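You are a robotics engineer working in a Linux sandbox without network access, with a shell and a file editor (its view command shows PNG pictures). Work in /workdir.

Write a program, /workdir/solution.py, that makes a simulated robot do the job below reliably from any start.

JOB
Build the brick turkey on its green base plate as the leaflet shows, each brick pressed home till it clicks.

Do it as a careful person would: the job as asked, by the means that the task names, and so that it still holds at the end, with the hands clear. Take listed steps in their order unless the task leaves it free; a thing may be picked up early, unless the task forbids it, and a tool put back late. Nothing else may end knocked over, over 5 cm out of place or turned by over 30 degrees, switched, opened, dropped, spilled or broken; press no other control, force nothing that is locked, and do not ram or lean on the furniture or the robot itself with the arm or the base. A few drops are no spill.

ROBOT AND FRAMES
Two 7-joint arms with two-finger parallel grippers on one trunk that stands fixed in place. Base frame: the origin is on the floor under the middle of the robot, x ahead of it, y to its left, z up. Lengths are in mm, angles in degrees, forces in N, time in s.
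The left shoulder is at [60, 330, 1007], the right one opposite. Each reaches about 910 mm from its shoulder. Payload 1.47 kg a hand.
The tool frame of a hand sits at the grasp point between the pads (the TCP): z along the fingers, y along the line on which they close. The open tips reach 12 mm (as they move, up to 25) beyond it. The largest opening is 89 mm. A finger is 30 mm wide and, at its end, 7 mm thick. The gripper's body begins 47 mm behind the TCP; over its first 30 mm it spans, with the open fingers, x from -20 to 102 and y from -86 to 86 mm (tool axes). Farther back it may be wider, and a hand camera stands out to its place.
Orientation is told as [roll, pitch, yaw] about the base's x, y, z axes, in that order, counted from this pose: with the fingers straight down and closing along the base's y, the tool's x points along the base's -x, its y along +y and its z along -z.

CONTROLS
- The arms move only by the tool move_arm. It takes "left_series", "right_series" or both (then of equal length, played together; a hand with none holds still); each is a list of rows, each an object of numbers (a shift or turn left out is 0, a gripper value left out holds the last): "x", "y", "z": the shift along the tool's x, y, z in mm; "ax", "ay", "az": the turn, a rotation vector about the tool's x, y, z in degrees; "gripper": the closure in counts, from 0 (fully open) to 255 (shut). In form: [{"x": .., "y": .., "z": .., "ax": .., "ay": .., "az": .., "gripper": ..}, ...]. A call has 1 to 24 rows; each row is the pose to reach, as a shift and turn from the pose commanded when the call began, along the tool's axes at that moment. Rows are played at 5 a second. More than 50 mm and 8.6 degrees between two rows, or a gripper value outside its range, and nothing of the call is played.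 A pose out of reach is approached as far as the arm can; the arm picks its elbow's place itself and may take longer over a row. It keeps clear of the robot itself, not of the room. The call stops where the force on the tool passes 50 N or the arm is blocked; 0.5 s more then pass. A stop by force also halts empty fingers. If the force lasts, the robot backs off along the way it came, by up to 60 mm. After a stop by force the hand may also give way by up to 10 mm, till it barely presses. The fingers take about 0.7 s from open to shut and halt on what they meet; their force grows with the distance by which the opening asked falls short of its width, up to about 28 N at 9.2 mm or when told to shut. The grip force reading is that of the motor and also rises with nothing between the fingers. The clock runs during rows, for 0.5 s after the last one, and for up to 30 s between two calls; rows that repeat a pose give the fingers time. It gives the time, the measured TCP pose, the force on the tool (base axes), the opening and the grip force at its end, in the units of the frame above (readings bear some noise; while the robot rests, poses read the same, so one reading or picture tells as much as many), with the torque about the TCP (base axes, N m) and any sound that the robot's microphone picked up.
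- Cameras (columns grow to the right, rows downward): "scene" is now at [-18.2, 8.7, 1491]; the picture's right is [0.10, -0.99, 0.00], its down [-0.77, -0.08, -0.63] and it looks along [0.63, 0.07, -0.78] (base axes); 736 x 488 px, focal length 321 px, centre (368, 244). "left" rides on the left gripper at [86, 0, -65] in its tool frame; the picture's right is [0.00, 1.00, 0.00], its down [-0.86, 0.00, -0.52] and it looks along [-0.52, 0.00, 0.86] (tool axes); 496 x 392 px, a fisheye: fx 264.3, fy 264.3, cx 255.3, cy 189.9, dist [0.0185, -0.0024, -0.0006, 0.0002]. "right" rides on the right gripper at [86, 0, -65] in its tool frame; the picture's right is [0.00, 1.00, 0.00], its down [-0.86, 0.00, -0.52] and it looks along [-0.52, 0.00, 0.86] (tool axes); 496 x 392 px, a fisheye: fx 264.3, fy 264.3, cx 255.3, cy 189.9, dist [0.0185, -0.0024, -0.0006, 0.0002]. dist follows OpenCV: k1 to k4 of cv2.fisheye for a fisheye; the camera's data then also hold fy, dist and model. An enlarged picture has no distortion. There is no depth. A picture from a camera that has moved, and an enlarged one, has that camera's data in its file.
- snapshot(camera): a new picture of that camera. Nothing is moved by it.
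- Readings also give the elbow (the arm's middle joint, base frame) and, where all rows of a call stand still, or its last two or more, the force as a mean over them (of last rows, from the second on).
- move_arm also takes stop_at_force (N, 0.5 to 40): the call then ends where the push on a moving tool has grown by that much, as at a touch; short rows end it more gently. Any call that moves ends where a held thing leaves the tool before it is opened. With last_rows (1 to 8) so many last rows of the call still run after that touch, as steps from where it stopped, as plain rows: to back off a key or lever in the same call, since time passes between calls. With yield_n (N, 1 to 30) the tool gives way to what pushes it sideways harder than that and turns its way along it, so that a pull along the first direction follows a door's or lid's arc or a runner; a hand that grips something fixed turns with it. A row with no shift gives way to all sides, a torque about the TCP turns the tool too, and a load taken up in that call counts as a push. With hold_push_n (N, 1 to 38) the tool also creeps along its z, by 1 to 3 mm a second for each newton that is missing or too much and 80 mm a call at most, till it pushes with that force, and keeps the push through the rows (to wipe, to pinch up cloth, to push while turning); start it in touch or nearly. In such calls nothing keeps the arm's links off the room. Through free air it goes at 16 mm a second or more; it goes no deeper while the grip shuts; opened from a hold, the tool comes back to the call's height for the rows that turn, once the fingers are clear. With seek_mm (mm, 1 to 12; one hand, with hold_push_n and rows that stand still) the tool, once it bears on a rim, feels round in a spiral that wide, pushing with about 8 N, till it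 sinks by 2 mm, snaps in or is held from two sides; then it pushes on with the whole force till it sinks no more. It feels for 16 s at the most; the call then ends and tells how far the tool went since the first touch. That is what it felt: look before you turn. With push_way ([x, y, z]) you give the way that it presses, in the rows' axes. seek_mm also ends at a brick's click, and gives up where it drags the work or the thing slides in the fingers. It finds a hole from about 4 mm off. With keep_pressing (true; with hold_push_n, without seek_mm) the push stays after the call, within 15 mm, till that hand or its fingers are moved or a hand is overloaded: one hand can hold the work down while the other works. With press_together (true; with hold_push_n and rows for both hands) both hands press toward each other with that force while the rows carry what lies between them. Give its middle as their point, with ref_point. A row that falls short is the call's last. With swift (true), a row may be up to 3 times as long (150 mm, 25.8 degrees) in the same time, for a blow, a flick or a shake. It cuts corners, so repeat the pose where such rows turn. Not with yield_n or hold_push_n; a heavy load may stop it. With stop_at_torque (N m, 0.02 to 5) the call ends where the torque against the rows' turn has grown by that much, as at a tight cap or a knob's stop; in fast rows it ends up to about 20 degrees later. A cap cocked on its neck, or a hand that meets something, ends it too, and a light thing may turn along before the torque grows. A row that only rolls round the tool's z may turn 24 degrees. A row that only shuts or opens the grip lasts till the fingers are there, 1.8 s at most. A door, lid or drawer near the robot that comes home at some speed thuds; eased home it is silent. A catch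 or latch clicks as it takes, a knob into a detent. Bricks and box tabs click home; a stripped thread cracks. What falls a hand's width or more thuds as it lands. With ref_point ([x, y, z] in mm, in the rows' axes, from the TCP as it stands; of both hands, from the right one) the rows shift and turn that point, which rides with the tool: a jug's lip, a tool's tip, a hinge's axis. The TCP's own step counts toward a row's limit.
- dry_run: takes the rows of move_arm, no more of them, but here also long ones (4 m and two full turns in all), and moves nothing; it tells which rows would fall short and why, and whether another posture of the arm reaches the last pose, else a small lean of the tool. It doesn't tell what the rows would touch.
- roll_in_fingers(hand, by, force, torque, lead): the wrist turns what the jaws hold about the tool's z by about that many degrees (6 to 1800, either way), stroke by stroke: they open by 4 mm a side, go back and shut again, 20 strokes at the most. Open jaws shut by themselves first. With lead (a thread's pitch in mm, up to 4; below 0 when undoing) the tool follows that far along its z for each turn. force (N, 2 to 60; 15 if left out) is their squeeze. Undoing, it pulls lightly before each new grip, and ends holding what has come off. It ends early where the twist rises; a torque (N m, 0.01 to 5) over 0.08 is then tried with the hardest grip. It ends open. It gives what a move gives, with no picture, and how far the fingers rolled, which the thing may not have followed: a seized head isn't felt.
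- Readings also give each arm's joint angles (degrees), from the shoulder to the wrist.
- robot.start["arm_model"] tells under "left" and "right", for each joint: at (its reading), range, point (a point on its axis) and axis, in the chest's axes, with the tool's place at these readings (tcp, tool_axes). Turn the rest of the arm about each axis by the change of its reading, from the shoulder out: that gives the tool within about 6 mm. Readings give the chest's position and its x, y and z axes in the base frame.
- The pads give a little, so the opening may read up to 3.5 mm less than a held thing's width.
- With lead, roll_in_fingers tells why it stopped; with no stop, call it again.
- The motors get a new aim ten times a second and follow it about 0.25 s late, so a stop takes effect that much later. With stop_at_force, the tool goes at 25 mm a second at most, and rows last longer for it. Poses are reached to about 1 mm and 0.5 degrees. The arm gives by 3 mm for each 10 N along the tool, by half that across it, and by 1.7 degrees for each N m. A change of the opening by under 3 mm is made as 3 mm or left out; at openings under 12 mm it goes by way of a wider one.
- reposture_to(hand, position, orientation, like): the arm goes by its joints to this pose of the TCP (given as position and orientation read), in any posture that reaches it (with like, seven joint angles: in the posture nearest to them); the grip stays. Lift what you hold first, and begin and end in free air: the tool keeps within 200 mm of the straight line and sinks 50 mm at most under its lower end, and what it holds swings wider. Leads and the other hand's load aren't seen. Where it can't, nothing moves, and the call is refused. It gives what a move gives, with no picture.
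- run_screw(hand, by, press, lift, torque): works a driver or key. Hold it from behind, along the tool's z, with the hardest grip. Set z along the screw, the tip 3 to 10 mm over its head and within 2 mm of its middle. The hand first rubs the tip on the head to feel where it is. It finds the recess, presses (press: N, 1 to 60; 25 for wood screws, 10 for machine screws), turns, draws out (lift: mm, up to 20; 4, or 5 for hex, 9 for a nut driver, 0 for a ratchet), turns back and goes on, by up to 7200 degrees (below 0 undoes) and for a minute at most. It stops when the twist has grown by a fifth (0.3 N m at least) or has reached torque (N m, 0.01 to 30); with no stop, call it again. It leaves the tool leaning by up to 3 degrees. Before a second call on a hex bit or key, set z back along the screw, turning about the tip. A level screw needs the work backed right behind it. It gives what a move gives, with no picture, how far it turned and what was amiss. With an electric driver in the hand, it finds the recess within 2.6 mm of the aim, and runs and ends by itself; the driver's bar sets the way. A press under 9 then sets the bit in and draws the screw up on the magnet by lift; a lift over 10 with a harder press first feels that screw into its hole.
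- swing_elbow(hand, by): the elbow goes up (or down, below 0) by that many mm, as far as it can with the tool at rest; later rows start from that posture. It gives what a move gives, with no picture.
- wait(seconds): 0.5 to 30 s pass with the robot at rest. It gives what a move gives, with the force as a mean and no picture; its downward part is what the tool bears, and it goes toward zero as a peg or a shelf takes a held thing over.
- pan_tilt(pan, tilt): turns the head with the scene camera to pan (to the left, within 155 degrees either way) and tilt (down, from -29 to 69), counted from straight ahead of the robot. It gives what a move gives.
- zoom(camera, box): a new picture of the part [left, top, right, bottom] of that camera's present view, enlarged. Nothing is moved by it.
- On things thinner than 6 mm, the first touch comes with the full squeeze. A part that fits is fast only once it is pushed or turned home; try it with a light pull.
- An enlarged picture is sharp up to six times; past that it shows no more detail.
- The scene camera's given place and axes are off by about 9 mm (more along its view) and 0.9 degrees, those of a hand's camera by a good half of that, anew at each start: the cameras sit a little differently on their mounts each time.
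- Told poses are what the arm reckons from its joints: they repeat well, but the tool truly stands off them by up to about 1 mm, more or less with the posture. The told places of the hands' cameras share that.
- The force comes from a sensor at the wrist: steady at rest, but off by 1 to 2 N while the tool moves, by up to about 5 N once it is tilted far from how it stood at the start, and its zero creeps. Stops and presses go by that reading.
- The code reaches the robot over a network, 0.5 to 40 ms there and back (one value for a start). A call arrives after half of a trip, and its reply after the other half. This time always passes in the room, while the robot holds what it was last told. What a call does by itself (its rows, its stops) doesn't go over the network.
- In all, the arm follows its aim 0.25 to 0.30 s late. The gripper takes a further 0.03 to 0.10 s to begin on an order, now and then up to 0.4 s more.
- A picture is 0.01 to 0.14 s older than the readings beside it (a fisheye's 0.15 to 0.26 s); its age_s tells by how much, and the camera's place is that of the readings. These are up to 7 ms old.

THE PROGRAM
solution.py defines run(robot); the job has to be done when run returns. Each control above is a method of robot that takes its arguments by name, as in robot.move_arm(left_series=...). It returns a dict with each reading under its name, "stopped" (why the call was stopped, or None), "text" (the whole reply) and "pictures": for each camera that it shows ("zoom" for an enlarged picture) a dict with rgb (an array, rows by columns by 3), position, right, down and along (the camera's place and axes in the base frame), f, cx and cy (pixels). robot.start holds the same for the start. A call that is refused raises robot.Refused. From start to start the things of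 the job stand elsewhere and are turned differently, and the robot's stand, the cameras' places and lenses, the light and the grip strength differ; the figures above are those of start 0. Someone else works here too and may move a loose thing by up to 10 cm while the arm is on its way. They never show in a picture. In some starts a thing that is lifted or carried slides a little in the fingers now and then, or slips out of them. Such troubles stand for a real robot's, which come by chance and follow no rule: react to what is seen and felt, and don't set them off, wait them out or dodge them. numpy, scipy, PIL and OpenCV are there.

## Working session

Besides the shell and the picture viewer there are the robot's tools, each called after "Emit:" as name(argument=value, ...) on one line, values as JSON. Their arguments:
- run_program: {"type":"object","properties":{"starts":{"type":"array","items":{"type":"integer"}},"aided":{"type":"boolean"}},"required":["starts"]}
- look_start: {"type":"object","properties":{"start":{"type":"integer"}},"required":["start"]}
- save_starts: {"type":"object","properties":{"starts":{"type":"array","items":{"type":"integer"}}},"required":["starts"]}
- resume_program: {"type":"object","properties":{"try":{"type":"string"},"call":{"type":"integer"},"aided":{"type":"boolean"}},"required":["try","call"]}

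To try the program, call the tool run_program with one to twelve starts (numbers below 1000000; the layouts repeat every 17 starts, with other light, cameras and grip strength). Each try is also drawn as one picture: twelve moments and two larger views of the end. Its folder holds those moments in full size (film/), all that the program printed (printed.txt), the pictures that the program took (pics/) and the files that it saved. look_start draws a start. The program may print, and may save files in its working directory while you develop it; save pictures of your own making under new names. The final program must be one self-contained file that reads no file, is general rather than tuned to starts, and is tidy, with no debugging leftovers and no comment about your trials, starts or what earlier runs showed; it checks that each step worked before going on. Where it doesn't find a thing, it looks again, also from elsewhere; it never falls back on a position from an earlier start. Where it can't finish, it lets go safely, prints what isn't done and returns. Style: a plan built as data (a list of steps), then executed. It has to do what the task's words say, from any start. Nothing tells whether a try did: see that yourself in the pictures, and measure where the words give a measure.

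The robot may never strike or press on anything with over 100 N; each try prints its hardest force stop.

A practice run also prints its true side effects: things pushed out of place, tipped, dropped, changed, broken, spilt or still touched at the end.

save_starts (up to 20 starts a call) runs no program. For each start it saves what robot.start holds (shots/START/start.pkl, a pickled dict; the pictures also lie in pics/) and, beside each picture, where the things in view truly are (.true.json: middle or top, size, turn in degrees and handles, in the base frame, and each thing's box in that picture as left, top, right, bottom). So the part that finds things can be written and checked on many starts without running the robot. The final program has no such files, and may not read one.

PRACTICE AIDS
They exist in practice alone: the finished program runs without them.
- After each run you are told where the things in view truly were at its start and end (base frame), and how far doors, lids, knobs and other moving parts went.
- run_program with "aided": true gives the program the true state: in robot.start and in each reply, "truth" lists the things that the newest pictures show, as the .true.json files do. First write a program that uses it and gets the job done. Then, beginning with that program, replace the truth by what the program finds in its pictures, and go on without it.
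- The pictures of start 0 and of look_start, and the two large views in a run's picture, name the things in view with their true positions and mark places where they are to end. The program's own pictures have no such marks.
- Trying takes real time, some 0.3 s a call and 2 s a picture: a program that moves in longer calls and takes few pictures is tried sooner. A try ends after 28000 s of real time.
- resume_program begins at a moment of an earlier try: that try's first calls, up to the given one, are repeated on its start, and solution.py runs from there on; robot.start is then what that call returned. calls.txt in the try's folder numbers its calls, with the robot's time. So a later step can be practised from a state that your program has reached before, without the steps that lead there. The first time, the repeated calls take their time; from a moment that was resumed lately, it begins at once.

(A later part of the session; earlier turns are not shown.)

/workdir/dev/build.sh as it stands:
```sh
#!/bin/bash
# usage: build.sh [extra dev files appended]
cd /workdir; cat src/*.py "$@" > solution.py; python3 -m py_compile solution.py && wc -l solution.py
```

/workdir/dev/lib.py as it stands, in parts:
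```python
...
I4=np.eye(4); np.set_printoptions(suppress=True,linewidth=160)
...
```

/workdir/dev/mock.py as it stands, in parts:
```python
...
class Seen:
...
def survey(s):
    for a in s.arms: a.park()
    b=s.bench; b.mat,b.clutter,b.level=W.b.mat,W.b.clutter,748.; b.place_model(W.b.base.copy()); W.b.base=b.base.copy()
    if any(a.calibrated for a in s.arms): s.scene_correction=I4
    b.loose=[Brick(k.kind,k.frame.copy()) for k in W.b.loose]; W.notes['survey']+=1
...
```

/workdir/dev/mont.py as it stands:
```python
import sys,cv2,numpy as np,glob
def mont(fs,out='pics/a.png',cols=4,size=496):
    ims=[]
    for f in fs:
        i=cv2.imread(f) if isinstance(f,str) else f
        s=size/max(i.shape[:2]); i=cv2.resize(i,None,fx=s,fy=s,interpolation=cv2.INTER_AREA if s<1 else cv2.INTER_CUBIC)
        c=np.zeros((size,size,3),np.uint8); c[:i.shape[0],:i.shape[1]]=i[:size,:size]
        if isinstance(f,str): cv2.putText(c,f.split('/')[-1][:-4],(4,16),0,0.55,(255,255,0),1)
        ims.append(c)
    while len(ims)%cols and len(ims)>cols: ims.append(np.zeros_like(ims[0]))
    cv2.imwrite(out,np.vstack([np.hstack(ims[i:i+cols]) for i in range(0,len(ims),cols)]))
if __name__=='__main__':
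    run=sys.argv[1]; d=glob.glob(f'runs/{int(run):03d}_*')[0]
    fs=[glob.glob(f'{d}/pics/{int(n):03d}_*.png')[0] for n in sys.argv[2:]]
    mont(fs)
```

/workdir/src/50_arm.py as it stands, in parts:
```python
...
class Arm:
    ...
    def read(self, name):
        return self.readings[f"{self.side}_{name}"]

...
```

```bash
cd /workdir && cat dev/mock.py dev/x_log.py dev/x_drop.py dev/sum.sh dev/tr.sh dev/ed.py; ls runs | tail -30
```

```text
# kinematic mock: perfect vision, simple contact. usage: mock.py start[:seed] ...
from lib import *
import time,traceback,copy
ENV=pickle.load(open('/workdir/dev/env.pkl','rb')); V=int(os.environ.get('V',0))
class World:
    Refused=RuntimeError
    def __init__(w,s,seed):
        e=ENV[s]; w.start=Fake(s).start; w.r={k:copy.deepcopy(v) for k,v in w.start.items() if k!='pictures'}
        w.rng=np.random.default_rng(seed); w.seed=seed
        b=w.b=Bench(); b.mat,b.clutter,b.level=e['mat'],e['clutter'],748.0
        b.base=e['things'][0][1].copy(); b.place_model(b.base); b.loose=[Brick(KN[n],f.copy()) for n,f in e['things'][1:]]
        for k in b.loose:
            if seed: k.frame=k.frame@pose(yaw=w.rng.uniform(0,360))
            ins=b.inside_mat(k.centre); k.frame[2,3]=748 if ins>-4 else 740
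            g=np.array([b.inside_mat(k.centre+d)-b.inside_mat(k.centre-d) for d in np.eye(3)]); g/=norm(g)+1e-9
            if ins<=-4:
                for t in range(0,40):
                    f=pose(tilt=np.cross(g,UP)*t)@pose(yaw=yaw_of(k.frame)); f[:3,3]=k.frame[:3,3]; f[2,3]+=740-apply(f,k.kind.hull)[:,2].min()
                    if all(p[2]>747.8 or b.inside_mat(p)<0 for p in apply(f,k.kind.surface)): k.frame=f; break
        if seed%2:
            for k in w.rng.choice(b.loose,2,replace=False):
                if b.inside_mat(k.centre)>0: k.frame=resting(k.kind,np.r_[k.centre[:2],748],w.rng.uniform(0,360),TUMBLED[w.rng.integers(9)] if k.kind.height>10 else (0,0,0))
        w.held={}; w.notes=Counter(); w.clock=0; w.n=0
    def hand(w,s):
        f=pose(w.r[s+'_position']); f[:3,:3]=Rotation.from_euler('xyz',w.r[s+'_orientation'],degrees=True).as_matrix(); return f
    def put(w,s,f):
        w.r[s+'_position']=f[:3,3].tolist(); w.r[s+'_orientation']=Rotation.from_matrix(f[:3,:3]).as_euler('xyz',degrees=True).tolist()
        a=w.arms[s]; w.r[s+'_joint angles']=[0,0,0,0,0,0,a.sign*a.polar(f)[3]]
        if s in w.held: w.held[s][0].frame=f@w.held[s][1]
    def touching(w,s,f,force):
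        b=w.b; op=w.r[s+'_width']
        if f[2,3]>1000: return None
        if s in w.held:
            k,rel=w.held[s]; fr=f@rel; c=apply(fr,k.kind.hull)
            if c[:,2].min()<748-0.2 and b.inside_mat(fr[:3,3])>0 or c[:,2].min()<739.5: return 'brick on floor'
            if len(b.built)<=len(PLAN):
                o=(inv(b.base@PLAN[len(b.built)-1].place)@fr)[:3,3]
                if norm(o[:2])<1.4 and o[2]<(0.1 if force>12 else 3.1): return 'seat'
            pts=apply(fr,k.kind.surface)
            for kk,ff in [(x.kind,x.frame) for x in b.loose]+b.model_blinds():
                if norm(ff[:3,3]-fr[:3,3])<120 and kk.body.distance(apply(inv(ff),pts)).min()<-0.4: return 'brick hits '+kk.name
        if b.room_below(f,op)<0: return 'floor'
        if b.room(f,op)<-0.3: return 'things'
        if b.room_to_clutter(f,op)<0: return 'clutter'
    def reply(w,stopped=None,**k): w.n+=1; return dict(copy.deepcopy(w.r),stopped=stopped,**k)
    def move_arm(w,left_series=None,right_series=None,stop_at_force=None,hold_push_n=None):
        s='left' if left_series else 'right'; rows=left_series or right_series; f0=cur=w.hand(s); assert len(rows)<=24; b=w.b
        prev=np.zeros(6); w.clock+=.5+.2*len(rows)
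        for r in rows:
            c=np.array([r[k] for k in ('x','y','z','ax','ay','az')]); d=difference(nudged(I4,c),nudged(I4,prev)); prev=c
            if norm(d[:3])>50 or norm(d[3:])>8.6: w.notes['ROW TOO LONG']+=1
            goal=f0@TOOL_AXES@nudged(I4,c)@TOOL_AXES
            if w.arms[s].slack(goal)<0: w.notes['out of reach '+TAG[0]]+=1; V and print('   OUT',s,w.arms[s].polar(goal).round(),w.arms[s].slack(goal))
            if abs(w.arms[s].polar(goal)[3])>172: w.notes['twist '+TAG[0]]+=1
            if 'gripper' in r:
                op=89*(1-r['gripper']/255); old=w.r[s+'_width']
                if s in w.held:
                    if op>old+1:
                        k=w.held.pop(s)[0]; w.r[s+'_width']=op
                        if k.kind is not None and not getattr(k,'on',0):
                            t=tilt_of(k.frame)
                            if t>3 and not b.on_model(k):
                                c=k.corners; pv=c[c[:,2].argmin()]; d=k.centre-pv; d[2]=0; axs=np.cross(UP,k.frame[:3,2]); axs/=norm(axs); sg=np.sign(np.cross(UP,d)@axs)
                                tt=(np.ceil(t/90) if sg>0 else np.floor(t/90))*90; k.frame=nudged(k.frame,np.r_[0,0,0,axs*(tt-t)])
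                                ax=np.argmax(abs(k.frame[2,:3])); v=k.frame[:3,ax]*np.sign(k.frame[2,ax]); rv=np.cross(v,UP); rv=rv/norm(rv)*np.degrees(np.arcsin(min(1,norm(rv)))) if norm(rv)>1e-6 else rv
                                k.frame=nudged(k.frame,np.r_[0,0,0,rv]); k.frame[2,3]+=748-k.corners[:,2].min(); w.notes['tipped']+=1
                            b.loose.append(k)
                else:
                    w.r[s+'_width']=op
                    for k in b.loose:
                        p=apply(inv(cur),apply(k.frame,k.kind.surface)); p=p[(abs(p[:,0])<15)&(p[:,2]>-tip_length(30)+1)&(abs(p[:,1])<old/2+1)]
                        if len(p) and np.ptp(p[:,1])>op and op<old:
                            k.frame=cur@pose((0,-(p[:,1].max()+p[:,1].min())/2,0))@inv(cur)@k.frame
                            b.loose.remove(k); w.held[s]=(k,inv(cur)@k.frame); w.r[s+'_width']=np.ptp(p[:,1]); break
            if hold_push_n:
                b.base=pose((*(goal-cur)[:2,3],0))@b.base; cur=goal; w.put(s,cur); continue
            for f in line(cur,goal,0.5 if stop_at_force else 15):
                t=w.touching(s,f,stop_at_force or 0)
                if t and stop_at_force and f[2,3]<cur[2,3]:
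                    heard=None
                    if stop_at_force>12 and s in w.held:
                        k=w.held[s][0]; st=PLAN[len(b.built)-1]; o=(inv(b.base@st.place)@k.frame)[:3,3]
                        if norm(o[:2])<1.4 and o[2]<3.3: k.on=1; b.built.append((st.kind,st.place)); heard='click'; k.kind=k.kind
                    if V: print('   stop',TAG[0],t,heard or '')
                    return w.reply('force',heard=heard)
                if t and not stop_at_force and t not in('seat',) and not (f[2,3]>cur[2,3]+.1 and TAG[0] in('attach','pick','set_down','calib','near')): w.notes[f'HIT {t} in {TAG[0]}']+=1; V and print('   HIT',t,f[:3,3].round(1),w.r[s+'_width'],b.room_below(f,w.r[s+'_width']))
                cur=f; w.put(s,cur)
        return w.reply()
    def wait(w,seconds): return w.reply()
class Seen:
    def __init__(s,f): s.frame=f; s.support=1
    def steadied(s,*a): return s.frame
def spot(view,parts,guesses,radius,spread,blinds=()):
    if parts[0][0] is BASE: fs=[W.b.base@pose(yaw=t) for t in ((0,180) if len(parts)==1 else (0,))]
    else: fs=[f for k in W.b.loose+[h[0] for h in W.held.values()] if k.kind is parts[0][0] for f in symmetries(k)]
    fs=[f for f in fs if norm((f-guesses[0])[:2,3])<radius+3]
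    return Seen(min(fs,key=lambda f:norm(difference(f,guesses[0]))).copy()) if fs else None
def calibrate(s,f,*a): return I4,s[-1].frame,0
Arm.look=lambda s,p:None
import lib; lib.spot=spot; lib.calibrate=calibrate
def survey(s):
    for a in s.arms: a.park()
    b=s.bench; b.mat,b.clutter,b.level=W.b.mat,W.b.clutter,748.; b.place_model(W.b.base.copy()); W.b.base=b.base.copy()
    if any(a.calibrated for a in s.arms): s.scene_correction=I4
    b.loose=[Brick(k.kind,k.frame.copy()) for k in W.b.loose]; W.notes['survey']+=1
Builder.survey=survey
TAG=['']
def tagged(name,t):
    f=getattr(Builder,name)
    def g(s,*a,**k):
        old=TAG[0]; TAG[0]=t
        if V: print(t,[str(x) if isinstance(x,Step) else x.kind.name if isinstance(x,Brick) else (x.arm.side,x.brick.kind.name,round(x.cost),x.arm.polar(x.frame@x.grip.frame).round().tolist()) for x in a if isinstance(x,(Step,Brick,Way))])
        if t=='set_down': W.notes[t]+=1
        if t=='near': k0=W.b.base.copy()
        try: return f(s,*a,**k)
        finally:
            TAG[0]=old
            if t=='near':
                if len(W.b.built)==1: W.b.base=s.bench.base.copy()
                if norm((k0-W.b.base)[:3,3])>1: W.notes['drag']+=int(norm((k0-W.b.base)[:3,3]))
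    setattr(Builder,name,g)
for n,t in (('pick','pick'),('attach','attach'),('set_down','set_down'),('bring_near','near'),('calibrate_hand','calib'),('survey','survey')): tagged(n,t)
for a in sys.argv[1:] or map(str,ENV):
    s,seed=(map(int,(a+':0').split(':')[:2])); W=World(s,seed); B=Builder(W); W.arms={x.side:x for x in B.arms}; t=time.time()
    print(a,end=' ')
    try: B.build(PLAN)
    except Exception: print(traceback.format_exc()[-500:])
    print('    ',len(W.b.built)-1,dict(W.notes),'clock',round(W.clock),'cpu',round(time.time()-t),flush=True)


# ---- dev logging
import pickle, traceback, time
np.set_printoptions(suppress=True, linewidth=200, precision=2)
LOG=[]; OUT=open('trace.txt','w'); STATE=dict(clock=0,n=0,tag='')
def T(*a): print(f"[{STATE['clock']:.0f} #{STATE['n']}]",*a,file=OUT,flush=True)
class Proxy:
    def __init__(s,r): s._r=r; s.start=r.start; s.Refused=r.Refused
    def __getattr__(s,k):
        f=getattr(s._r,k)
        def g(**kw):
            STATE['n']+=1
            r=f(**kw); STATE['clock']=r.get('clock',STATE['clock'])
            if r.get('truth'): STATE['truth']=r['truth']
            if k!='move_arm' and r.get('heard'): T('   HEARD in',k,r['heard'])
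            if k=='move_arm':
                h='left' if 'left_series' in kw else 'right'
                ex={a:b for a,b in r.items() if not a.startswith(('left','right','chest','head','stopped')) and a not in('text','truth','pictures','clock')}
                T('   move',h[0],len(kw[h+'_series']),{a:b for a,b in kw.items() if 'series' not in a} or '',r[h+'_position'],r[h+'_orientation'],'F',r[h+'_ft_force'],'w',r[h+'_width'],r[h+'_grasp_force'],(r['stopped'] or '')[:260 if STATE['n']<40 or 'as much as was asked' not in str(r['stopped']) else 18],ex or '')
            return r
        return g
def wrap(cls,name,after=None,before=None):
    f=getattr(cls,name)
    def g(self,*a,**k):
        if before: before(self,*a,**k)
        try: r=f(self,*a,**k)
        except Setback as e:
            if not hasattr(e,'told'): e.told=1; T('SETBACK in',name,e); print(f"[{STATE['clock']:.0f} #{STATE['n']}]",end=' ')
            raise
        if after: after(self,r,*a,**k)
        return r
    setattr(cls,name,g)
def ps(f): return f"{f[:3,3].round(1)} yaw {yaw_of(f):.1f} tilt {difference(f,pose(yaw=yaw_of(f)))[3:5].round(1)}"
def look_after(arm,view,points):
    b=arm.bench
    LOG.append(dict(n=STATE['n'],side=arm.side,rgb=view.rgb.astype(np.uint8),told=view.told,f=view.focal,c=view.centre,corr=arm.correction,hand=arm.hand,width=arm.read('width'),
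        base=b.base.copy(),nbuilt=len(b.built),held=None if arm.held is None else (arm.held.kind.name,arm.held.frame.copy()),tag=STATE['tag'],truth=STATE.get('truth')))
wrap(Arm,'look',look_after)
_spot=spot
def spot(view,parts,guesses,*a,**k):
    s=_spot(view,parts,guesses,*a,**k); guess=guesses[0]
    if s is not None and LOG and LOG[-1]['n']==STATE['n']: LOG[-1].setdefault('spots',[]).append((parts[0][0].name,len(parts),s.frame,s.support,s.body_support))
    T('  spot',parts[0][0].name,len(parts),None if s is None else (f'{s.support:.2f} {s.body_support:.2f}',difference(s.frame,guess).round(1).tolist(),ps(s.frame)))
    return s
def tag(t):
    def f(self,*a,**k): STATE['tag']=t; T(t,*[x for x in a if isinstance(x,Step)])
    return f
wrap(Builder,'survey',lambda s,r,*a:[T('  base',ps(s.bench.base),'level',s.bench.level,'hints',s.bench.hints,'doubt',[(b.kind.name,ps(b.frame)) for b in s.bench.doubtful])]+[T('  loose',b.kind.name,ps(b.frame)) for b in s.bench.loose],tag('survey'))
wrap(Builder,'calibrate_hand',lambda s,r,arm:T('  calibrated',arm.side,difference(arm.correction,np.eye(4)),ps(s.bench.base)),tag('calib'))
wrap(Builder,'pick',lambda s,r,w:T('  held',ps(w.arm.held.frame),w.arm.read('joint angles')) if r else T('  REPLAN'),lambda s,w:(tag('pick')(s),T('  way',w.arm.side,w.brick.kind.name,ps(w.frame),'cost',round(w.cost),'opening',w.opening)))
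wrap(Builder,'attach',lambda s,r,arm,step:T('  home',r,arm.read('joint angles')),tag('attach'))
wrap(Builder,'relocate',None,tag('relocate')); wrap(Builder,'set_down',None,tag('set_down')); wrap(Builder,'touch_model',None,tag('touch')); wrap(Builder,'do',None,tag('do'))
def rel(s,arm,step): return difference(inv(s.bench.base)@arm.hand@arm.held.frame,step.place)
wrap(Builder,'measure',lambda s,r,arm,step,*a:T('  measured',difference(inv(s.bench.base)@r.frame,step.place)) if arm.held is None else None)
wrap(Builder,'drive_home',None,tag('drive_home')); wrap(Builder,'firm_up',None,tag('FIRM_UP')); wrap(Bench,'find_stray',lambda b,r,v,p,k,*a:T('  STRAY',p,[x.name for x in k],'last',b.loose and (b.loose[-1].kind.name,ps(b.loose[-1].frame)))); wrap(Builder,'empty_hands',None,tag('empty')); wrap(Builder,'find_level',None,tag('level'))
wrap(Builder,'measure_held',lambda s,r,arm,step,*a:(STATE.update(step=step,b=s),T('  in hand',ps(arm.held.frame),'rel',rel(s,arm,step))))
wrap(Arm,'press',lambda arm,r,f:T('  PRESSED',STATE['step'],'grip' if arm.held else 'tips','click',r,rel(STATE['b'],arm,STATE['step']) if arm.held else ''))
wrap(Arm,'feel',lambda arm,r,*a,**k:T('  TOUCH',rel(STATE['b'],arm,STATE['step'])) if arm.held and k.get('force')==2.5 else None)
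wrap(Arm,'settle',lambda arm,r,*a,**k:T('  settled',rel(STATE['b'],arm,STATE['step'])) if arm.held else None)
_run=run
def run(robot):
    try: _run(Proxy(robot))
    except Exception: traceback.print_exc(file=OUT); print(traceback.format_exc()[-150:])
    pickle.dump(LOG,open('log.pkl','wb')); OUT.close()
wrap(Bench,'reconsider',lambda b,r,*a:T('  RECONSIDER',r,r and ps(b.loose[-1].frame)))


_line_up=Builder.line_up; DROP=dict(rng=None,done=set())
def line_up(self,arm,step):
    i=PLAN.index(step); bench=self.bench
    if DROP['rng'] is None: DROP['rng']=np.random.default_rng(int(abs(bench.base[0,3])*100)); DROP['phase']=DROP['rng'].integers(3)
    rng=DROP['rng']
    if i not in DROP['done'] and i%3==DROP['phase']:
        DROP['done'].add(i)
        clear=max(bench.top-(bench.base@step.place)[2,3],STUD_H)+14
        hand=pose((*rng.uniform(-1,1,2)*rng.choice([50,90]),0))@self.over(arm,step,clear+rng.uniform(0,35),0)
        if arm.reaches(hand) and bench.room_to_clutter(hand)>10:
            arm.travel(hand); arm.grip(arm.read('width')+8); arm.move(raised(arm.hand,30)); arm.grip(0); T('DROPPED',step); STATE['dropped']=step.kind
            raise Setback('dropped')
    return _line_up(self,arm,step)
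Builder.line_up=line_up
def truth_after(s,r,*a):
    for t in STATE.get('truth') or []:
        if 'dropped' in STATE and t['name']==[n for n,k in TN.items() if k is STATE['dropped']][0]: T('  truth',t['name'],t['centre'],t['yaw'],t['tilt'],t['foot_top_z'])
TN={'orange two-by-four building plate':ORANGE_PLATE,'orange two-by-four brick':ORANGE_4,'brown two-by-four brick':BROWN_4,'brown two-by-two brick':BROWN_2,'red two-by-three brick':RED_3,'red two-by-two brick':RED_2,'yellow two-by-four brick':YELLOW_4,'yellow two-by-two sloped brick':YELLOW_SLOPE,'yellow two-by-three building plate':YELLOW_PLATE,'black round brick':BLACK_ROUND}
wrap(Builder,'survey',truth_after); wrap(Bench,'find_stray',truth_after)
#!/bin/bash
# sum.sh RUNPREFIX : per start click summary + anomalies
for d in /workdir/runs/$1*; do echo "== $(basename $d): grip-click $(grep -c 'grip click True' $d/trace.txt) tips-click $(grep -c 'tips click True' $d/trace.txt) touches $(grep -c TOUCH $d/trace.txt) homes $(grep -c 'home True' $d/trace.txt) setdowns $(grep -c set_down $d/trace.txt)"
grep -E "REPLAN|STRAY|FIRM|click False|SETBACK|home False|HEARD|Error|'heard': '[^c]" $d/trace.txt | sed 's/  */ /g' | cut -c1-${W:-130}; done
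#!/bin/bash
# tr.sh RUN [from call] [to call] : compact trace
awk -v a=${2:-0} -v b=${3:-99999} '{match($0,/#[0-9]+/); n=substr($0,RSTART+1,RLENGTH-1)+0; if(n>=a&&n<=b)print}' /workdir/runs/$1*/trace.txt | sed 's/stopped in row \([0-9]*\).*as far along as t[a-z]*/ROW\1/; s/stop_at_force/stop/; s/hold_push_n/push/; s/  */ /g' | cut -c1-${W:-200}
def sub(f,a,b,n=1):
    f='/workdir/src/'+f if not f.startswith('/') else f
    s=open(f).read(); assert s.count(a)==n,(f,a,s.count(a)); open(f,'w').write(s.replace(a,b))
026_start36
026_start37
026_start38
026_start39
026_start40
026_start41
026_start42
026_start43
026_start44
026_start45
026_start46
026_start47
027_start42
027_start48
027_start49
027_start50
027_start51
027_start52
027_start53
027_start54
028_start52
028_start53
028_start55
028_start56
028_start57
028_start58
028_start59
028_start60
028_start61
028_start62
```

```bash
cd /workdir/dev && python3 - <<'E'
s=open('mock.py').read()
s=s.replace("def survey(s):","def survey(s,wanted):").replace("    if any(a.calibrated for a in s.arms): s.scene_correction=I4\n","").replace("W.notes['survey']+=1\n","W.notes['survey']+=1\n    return Seen(b.base.copy())\n").replace("TUMBLED[w.rng.integers(9)]","TUMBLED[4+w.rng.integers(9)]")
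open('mock.py','w').write(s)
E
cat lib.py; cat t_sur3.py; (timeout 500 python3 mock.py 0 3 4 5 6:1 > /tmp/m1.txt 2>&1 &) ; timeout 500 python3 mock.py 7:3 8 10:1 11 15:1; sleep 5; cat /tmp/m1.txt
```

```text
import glob,pickle,sys,os
exec(''.join(open(f).read() for f in sorted(glob.glob('/workdir/src/*.py'))))
sys.path.insert(0,'/workdir/dev')
from mont import mont
NAMES={'green base plate':BASE,'orange two-by-four building plate':ORANGE_PLATE,'orange two-by-four brick':ORANGE_4,'brown two-by-four brick':BROWN_4,'brown two-by-two brick':BROWN_2,'red two-by-three brick':RED_3,'red two-by-two brick':RED_2,'yellow two-by-four brick':YELLOW_4,'yellow two-by-two sloped brick':YELLOW_SLOPE,'yellow two-by-three building plate':YELLOW_PLATE,'black round brick':BLACK_ROUND}
I4=np.eye(4); np.set_printoptions(suppress=True,linewidth=160)
def true_pose(t):
    k=NAMES[t['name']]; return k,pose(np.array(t['centre'])-[0,0,(k.height+STUD_H)/2] if t['tilt'] else [*t['centre'][:2],t['foot_top_z'][0]],t['yaw'])
def draw(view,items,z=2,img=None):
    im=cv2.resize(view.rgb[:,:,::-1].clip(0,255).astype(np.uint8),None,fx=z,fy=z,interpolation=cv2.INTER_CUBIC) if img is None else img
    for o,f in items:
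        for p in view.project(apply(f,o.points)):
            cv2.circle(im,tuple(np.round(((p+.5)*z-.5)*16).astype(int)),12,(255,255,0),-1,cv2.LINE_AA,4)
    return im
def load(s): return pickle.load(open(glob.glob(f'/workdir/runs/01[12]_start{s}/log.pkl')[0],'rb'))
def survey_set(s):
    L=load(s)
    if isinstance(L,dict): return L['full'],L['pics'],L['truth']
    return L[0]['pic'],[l['pic'] for l in L if l['tag']=='survey'],L[0]['truth']
import json
def pic(run,n):
    d=glob.glob(f'/workdir/runs/{run}*')[0]; f=glob.glob(f'{d}/pics/{n:03d}_*.png')[0]
    j=json.load(open(f[:-4]+'.json')); j={k:(np.array(v) if isinstance(v,list) else v) for k,v in j.items()}
    j['rgb']=cv2.imread(f)[:,:,::-1].copy(); return j
def logs(run): return pickle.load(open(glob.glob(f'/workdir/runs/{run}*')[0]+'/log.pkl','rb'))
def view_of(l):
    t=l['told']; return View(dict(right=t[:3,0],down=t[:3,1],along=t[:3,2],position=t[:3,3],f=l['f'],cx=l['c'][0]+.5,cy=l['c'][1]+.5,rgb=l['rgb']),l['corr'])
KN={k.name:k for k in NAMES.values()}
def built(n): return [(BASE,I4)]+[(s.kind,s.place) for s in PLAN[:n-1]]
def blinds_of(l): return [(s,l['hand']) for s in hand_solids(round(l['width']))[2:]]
def wire(im,v,solid,f,z=2,col=(0,0,255)):
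    h=cv2.convexHull(((v.project(apply(f,solid.corners))+.5)*z).clip(-4000,4000).astype(np.int32)); cv2.polylines(im,[h],True,col,1)
class Fake:
    Refused=RuntimeError
    def __init__(s,start): s.start=pickle.load(open(f'/workdir/shots/{start%17}/start.pkl','rb'))
def scene_pics(run):
    out=[]
    for f in sorted(glob.glob(glob.glob(f'/workdir/runs/{run}*')[0]+'/pics/*_zoom.json')):
        if json.load(open(f))['position'][2]>1400: out.append(int(os.path.basename(f)[:-10]))
    return out
from lib import *
import time,re
ALL=[s.kind for s in PLAN]
for run in sys.argv[1:]:
    ns=scene_pics(run); P=[pic(run,n) for n in ns[5:11]]
    b=Bench(); near=b.find_mat(View(P[0])); sg=b.find_model(View(P[1]),near); b.level=b.base[2,3]
    c=np.r_[b.mat.mean(0),b.level]; charts=[Chart(View(p),c+[20,y,8],(260,260)) for p,y in zip(P[3:],(-360,0,360))]
    _ch=b.choose; keep={}
    def choose(f,w): r=_ch(f,w); keep['r']=r; return r
    b.choose=choose; t=time.time(); b.find_loose(charts,ALL)
    print(run,len(b.loose),round(time.time()-t,1),[(g.parts[0][0].name[:12],round(float(g.support),2),round(tilt_of(g.frame))) for g in keep['r'] if g.support<.72 or tilt_of(g.frame)>25],[(h.round().tolist(),round(b.inside_mat(h))) for h in b.hints],flush=True)
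7:3 The turkey is built.
     15 {'survey': 5, 'set_down': 3, 'tipped': 2} clock 433 cpu 9
8 The turkey is built.
     15 {'survey': 3, 'drag': 98} clock 379 cpu 7
10:1 The turkey is built.
     15 {'survey': 5, 'set_down': 2, 'tipped': 2} clock 416 cpu 10
11 The turkey is built.
     15 {'twist ': 1, 'survey': 3, 'set_down': 1, 'drag': 91} clock 388 cpu 8
15:1 The turkey is built.
     15 {'twist ': 1, 'survey': 5, 'set_down': 8, 'tipped': 2, 'drag': 128} clock 541 cpu 22
0 The turkey is built.
     15 {'twist ': 1, 'survey': 3, 'set_down': 2, 'drag': 69} clock 428 cpu 10
3 The turkey is built.
     15 {'survey': 3} clock 372 cpu 7
4 The turkey is built.
     15 {'survey': 3, 'set_down': 2, 'drag': 70} clock 427 cpu 9
5 The turkey is built.
     15 {'survey': 3} clock 374 cpu 7
6:1 The turkey is built.
     15 {'twist ': 1, 'survey': 5, 'set_down': 2, 'tipped': 2} clock 399 cpu 10
```

```bash
cd /workdir/dev && sed -i 's/P=\[pic(run,n) for n in ns\[5:11\]\]/P=[pic(run,n) for n in ns[5:11]]/' t_sur3.py && (timeout 500 python3 t_sur3.py 026_start36 026_start37 026_start38 026_start39 026_start40 026_start41 > /tmp/s1.txt 2>&1 &) ; timeout 500 python3 t_sur3.py 026_start42 026_start43 026_start44 026_start45 026_start46 026_start47; sleep 8; cat /tmp/s1.txt; cd ..; dev/build.sh dev/x_log.py; cp -r src dev/src_029
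```

```text
026_start42 15 7.8 [] []
026_start43 15 7.2 [] [([397.0, -258.0], -4)]
026_start44 14 7.2 [] [([386.0, 236.0], 0), ([378.0, 234.0], -8)]
026_start45 15 7.7 [] []
026_start46 14 9.0 [] [([499.0, -230.0], 13), ([498.0, -230.0], 12)]
026_start47 15 8.0 [] []
026_start36 15 7.5 [] []
026_start37 15 10.1 [] []
026_start38 15 8.9 [] []
026_start39 15 13.7 [('orange 2x4 p', 0.7, 2)] []
026_start40 15 8.1 [] []
1758 solution.py
```

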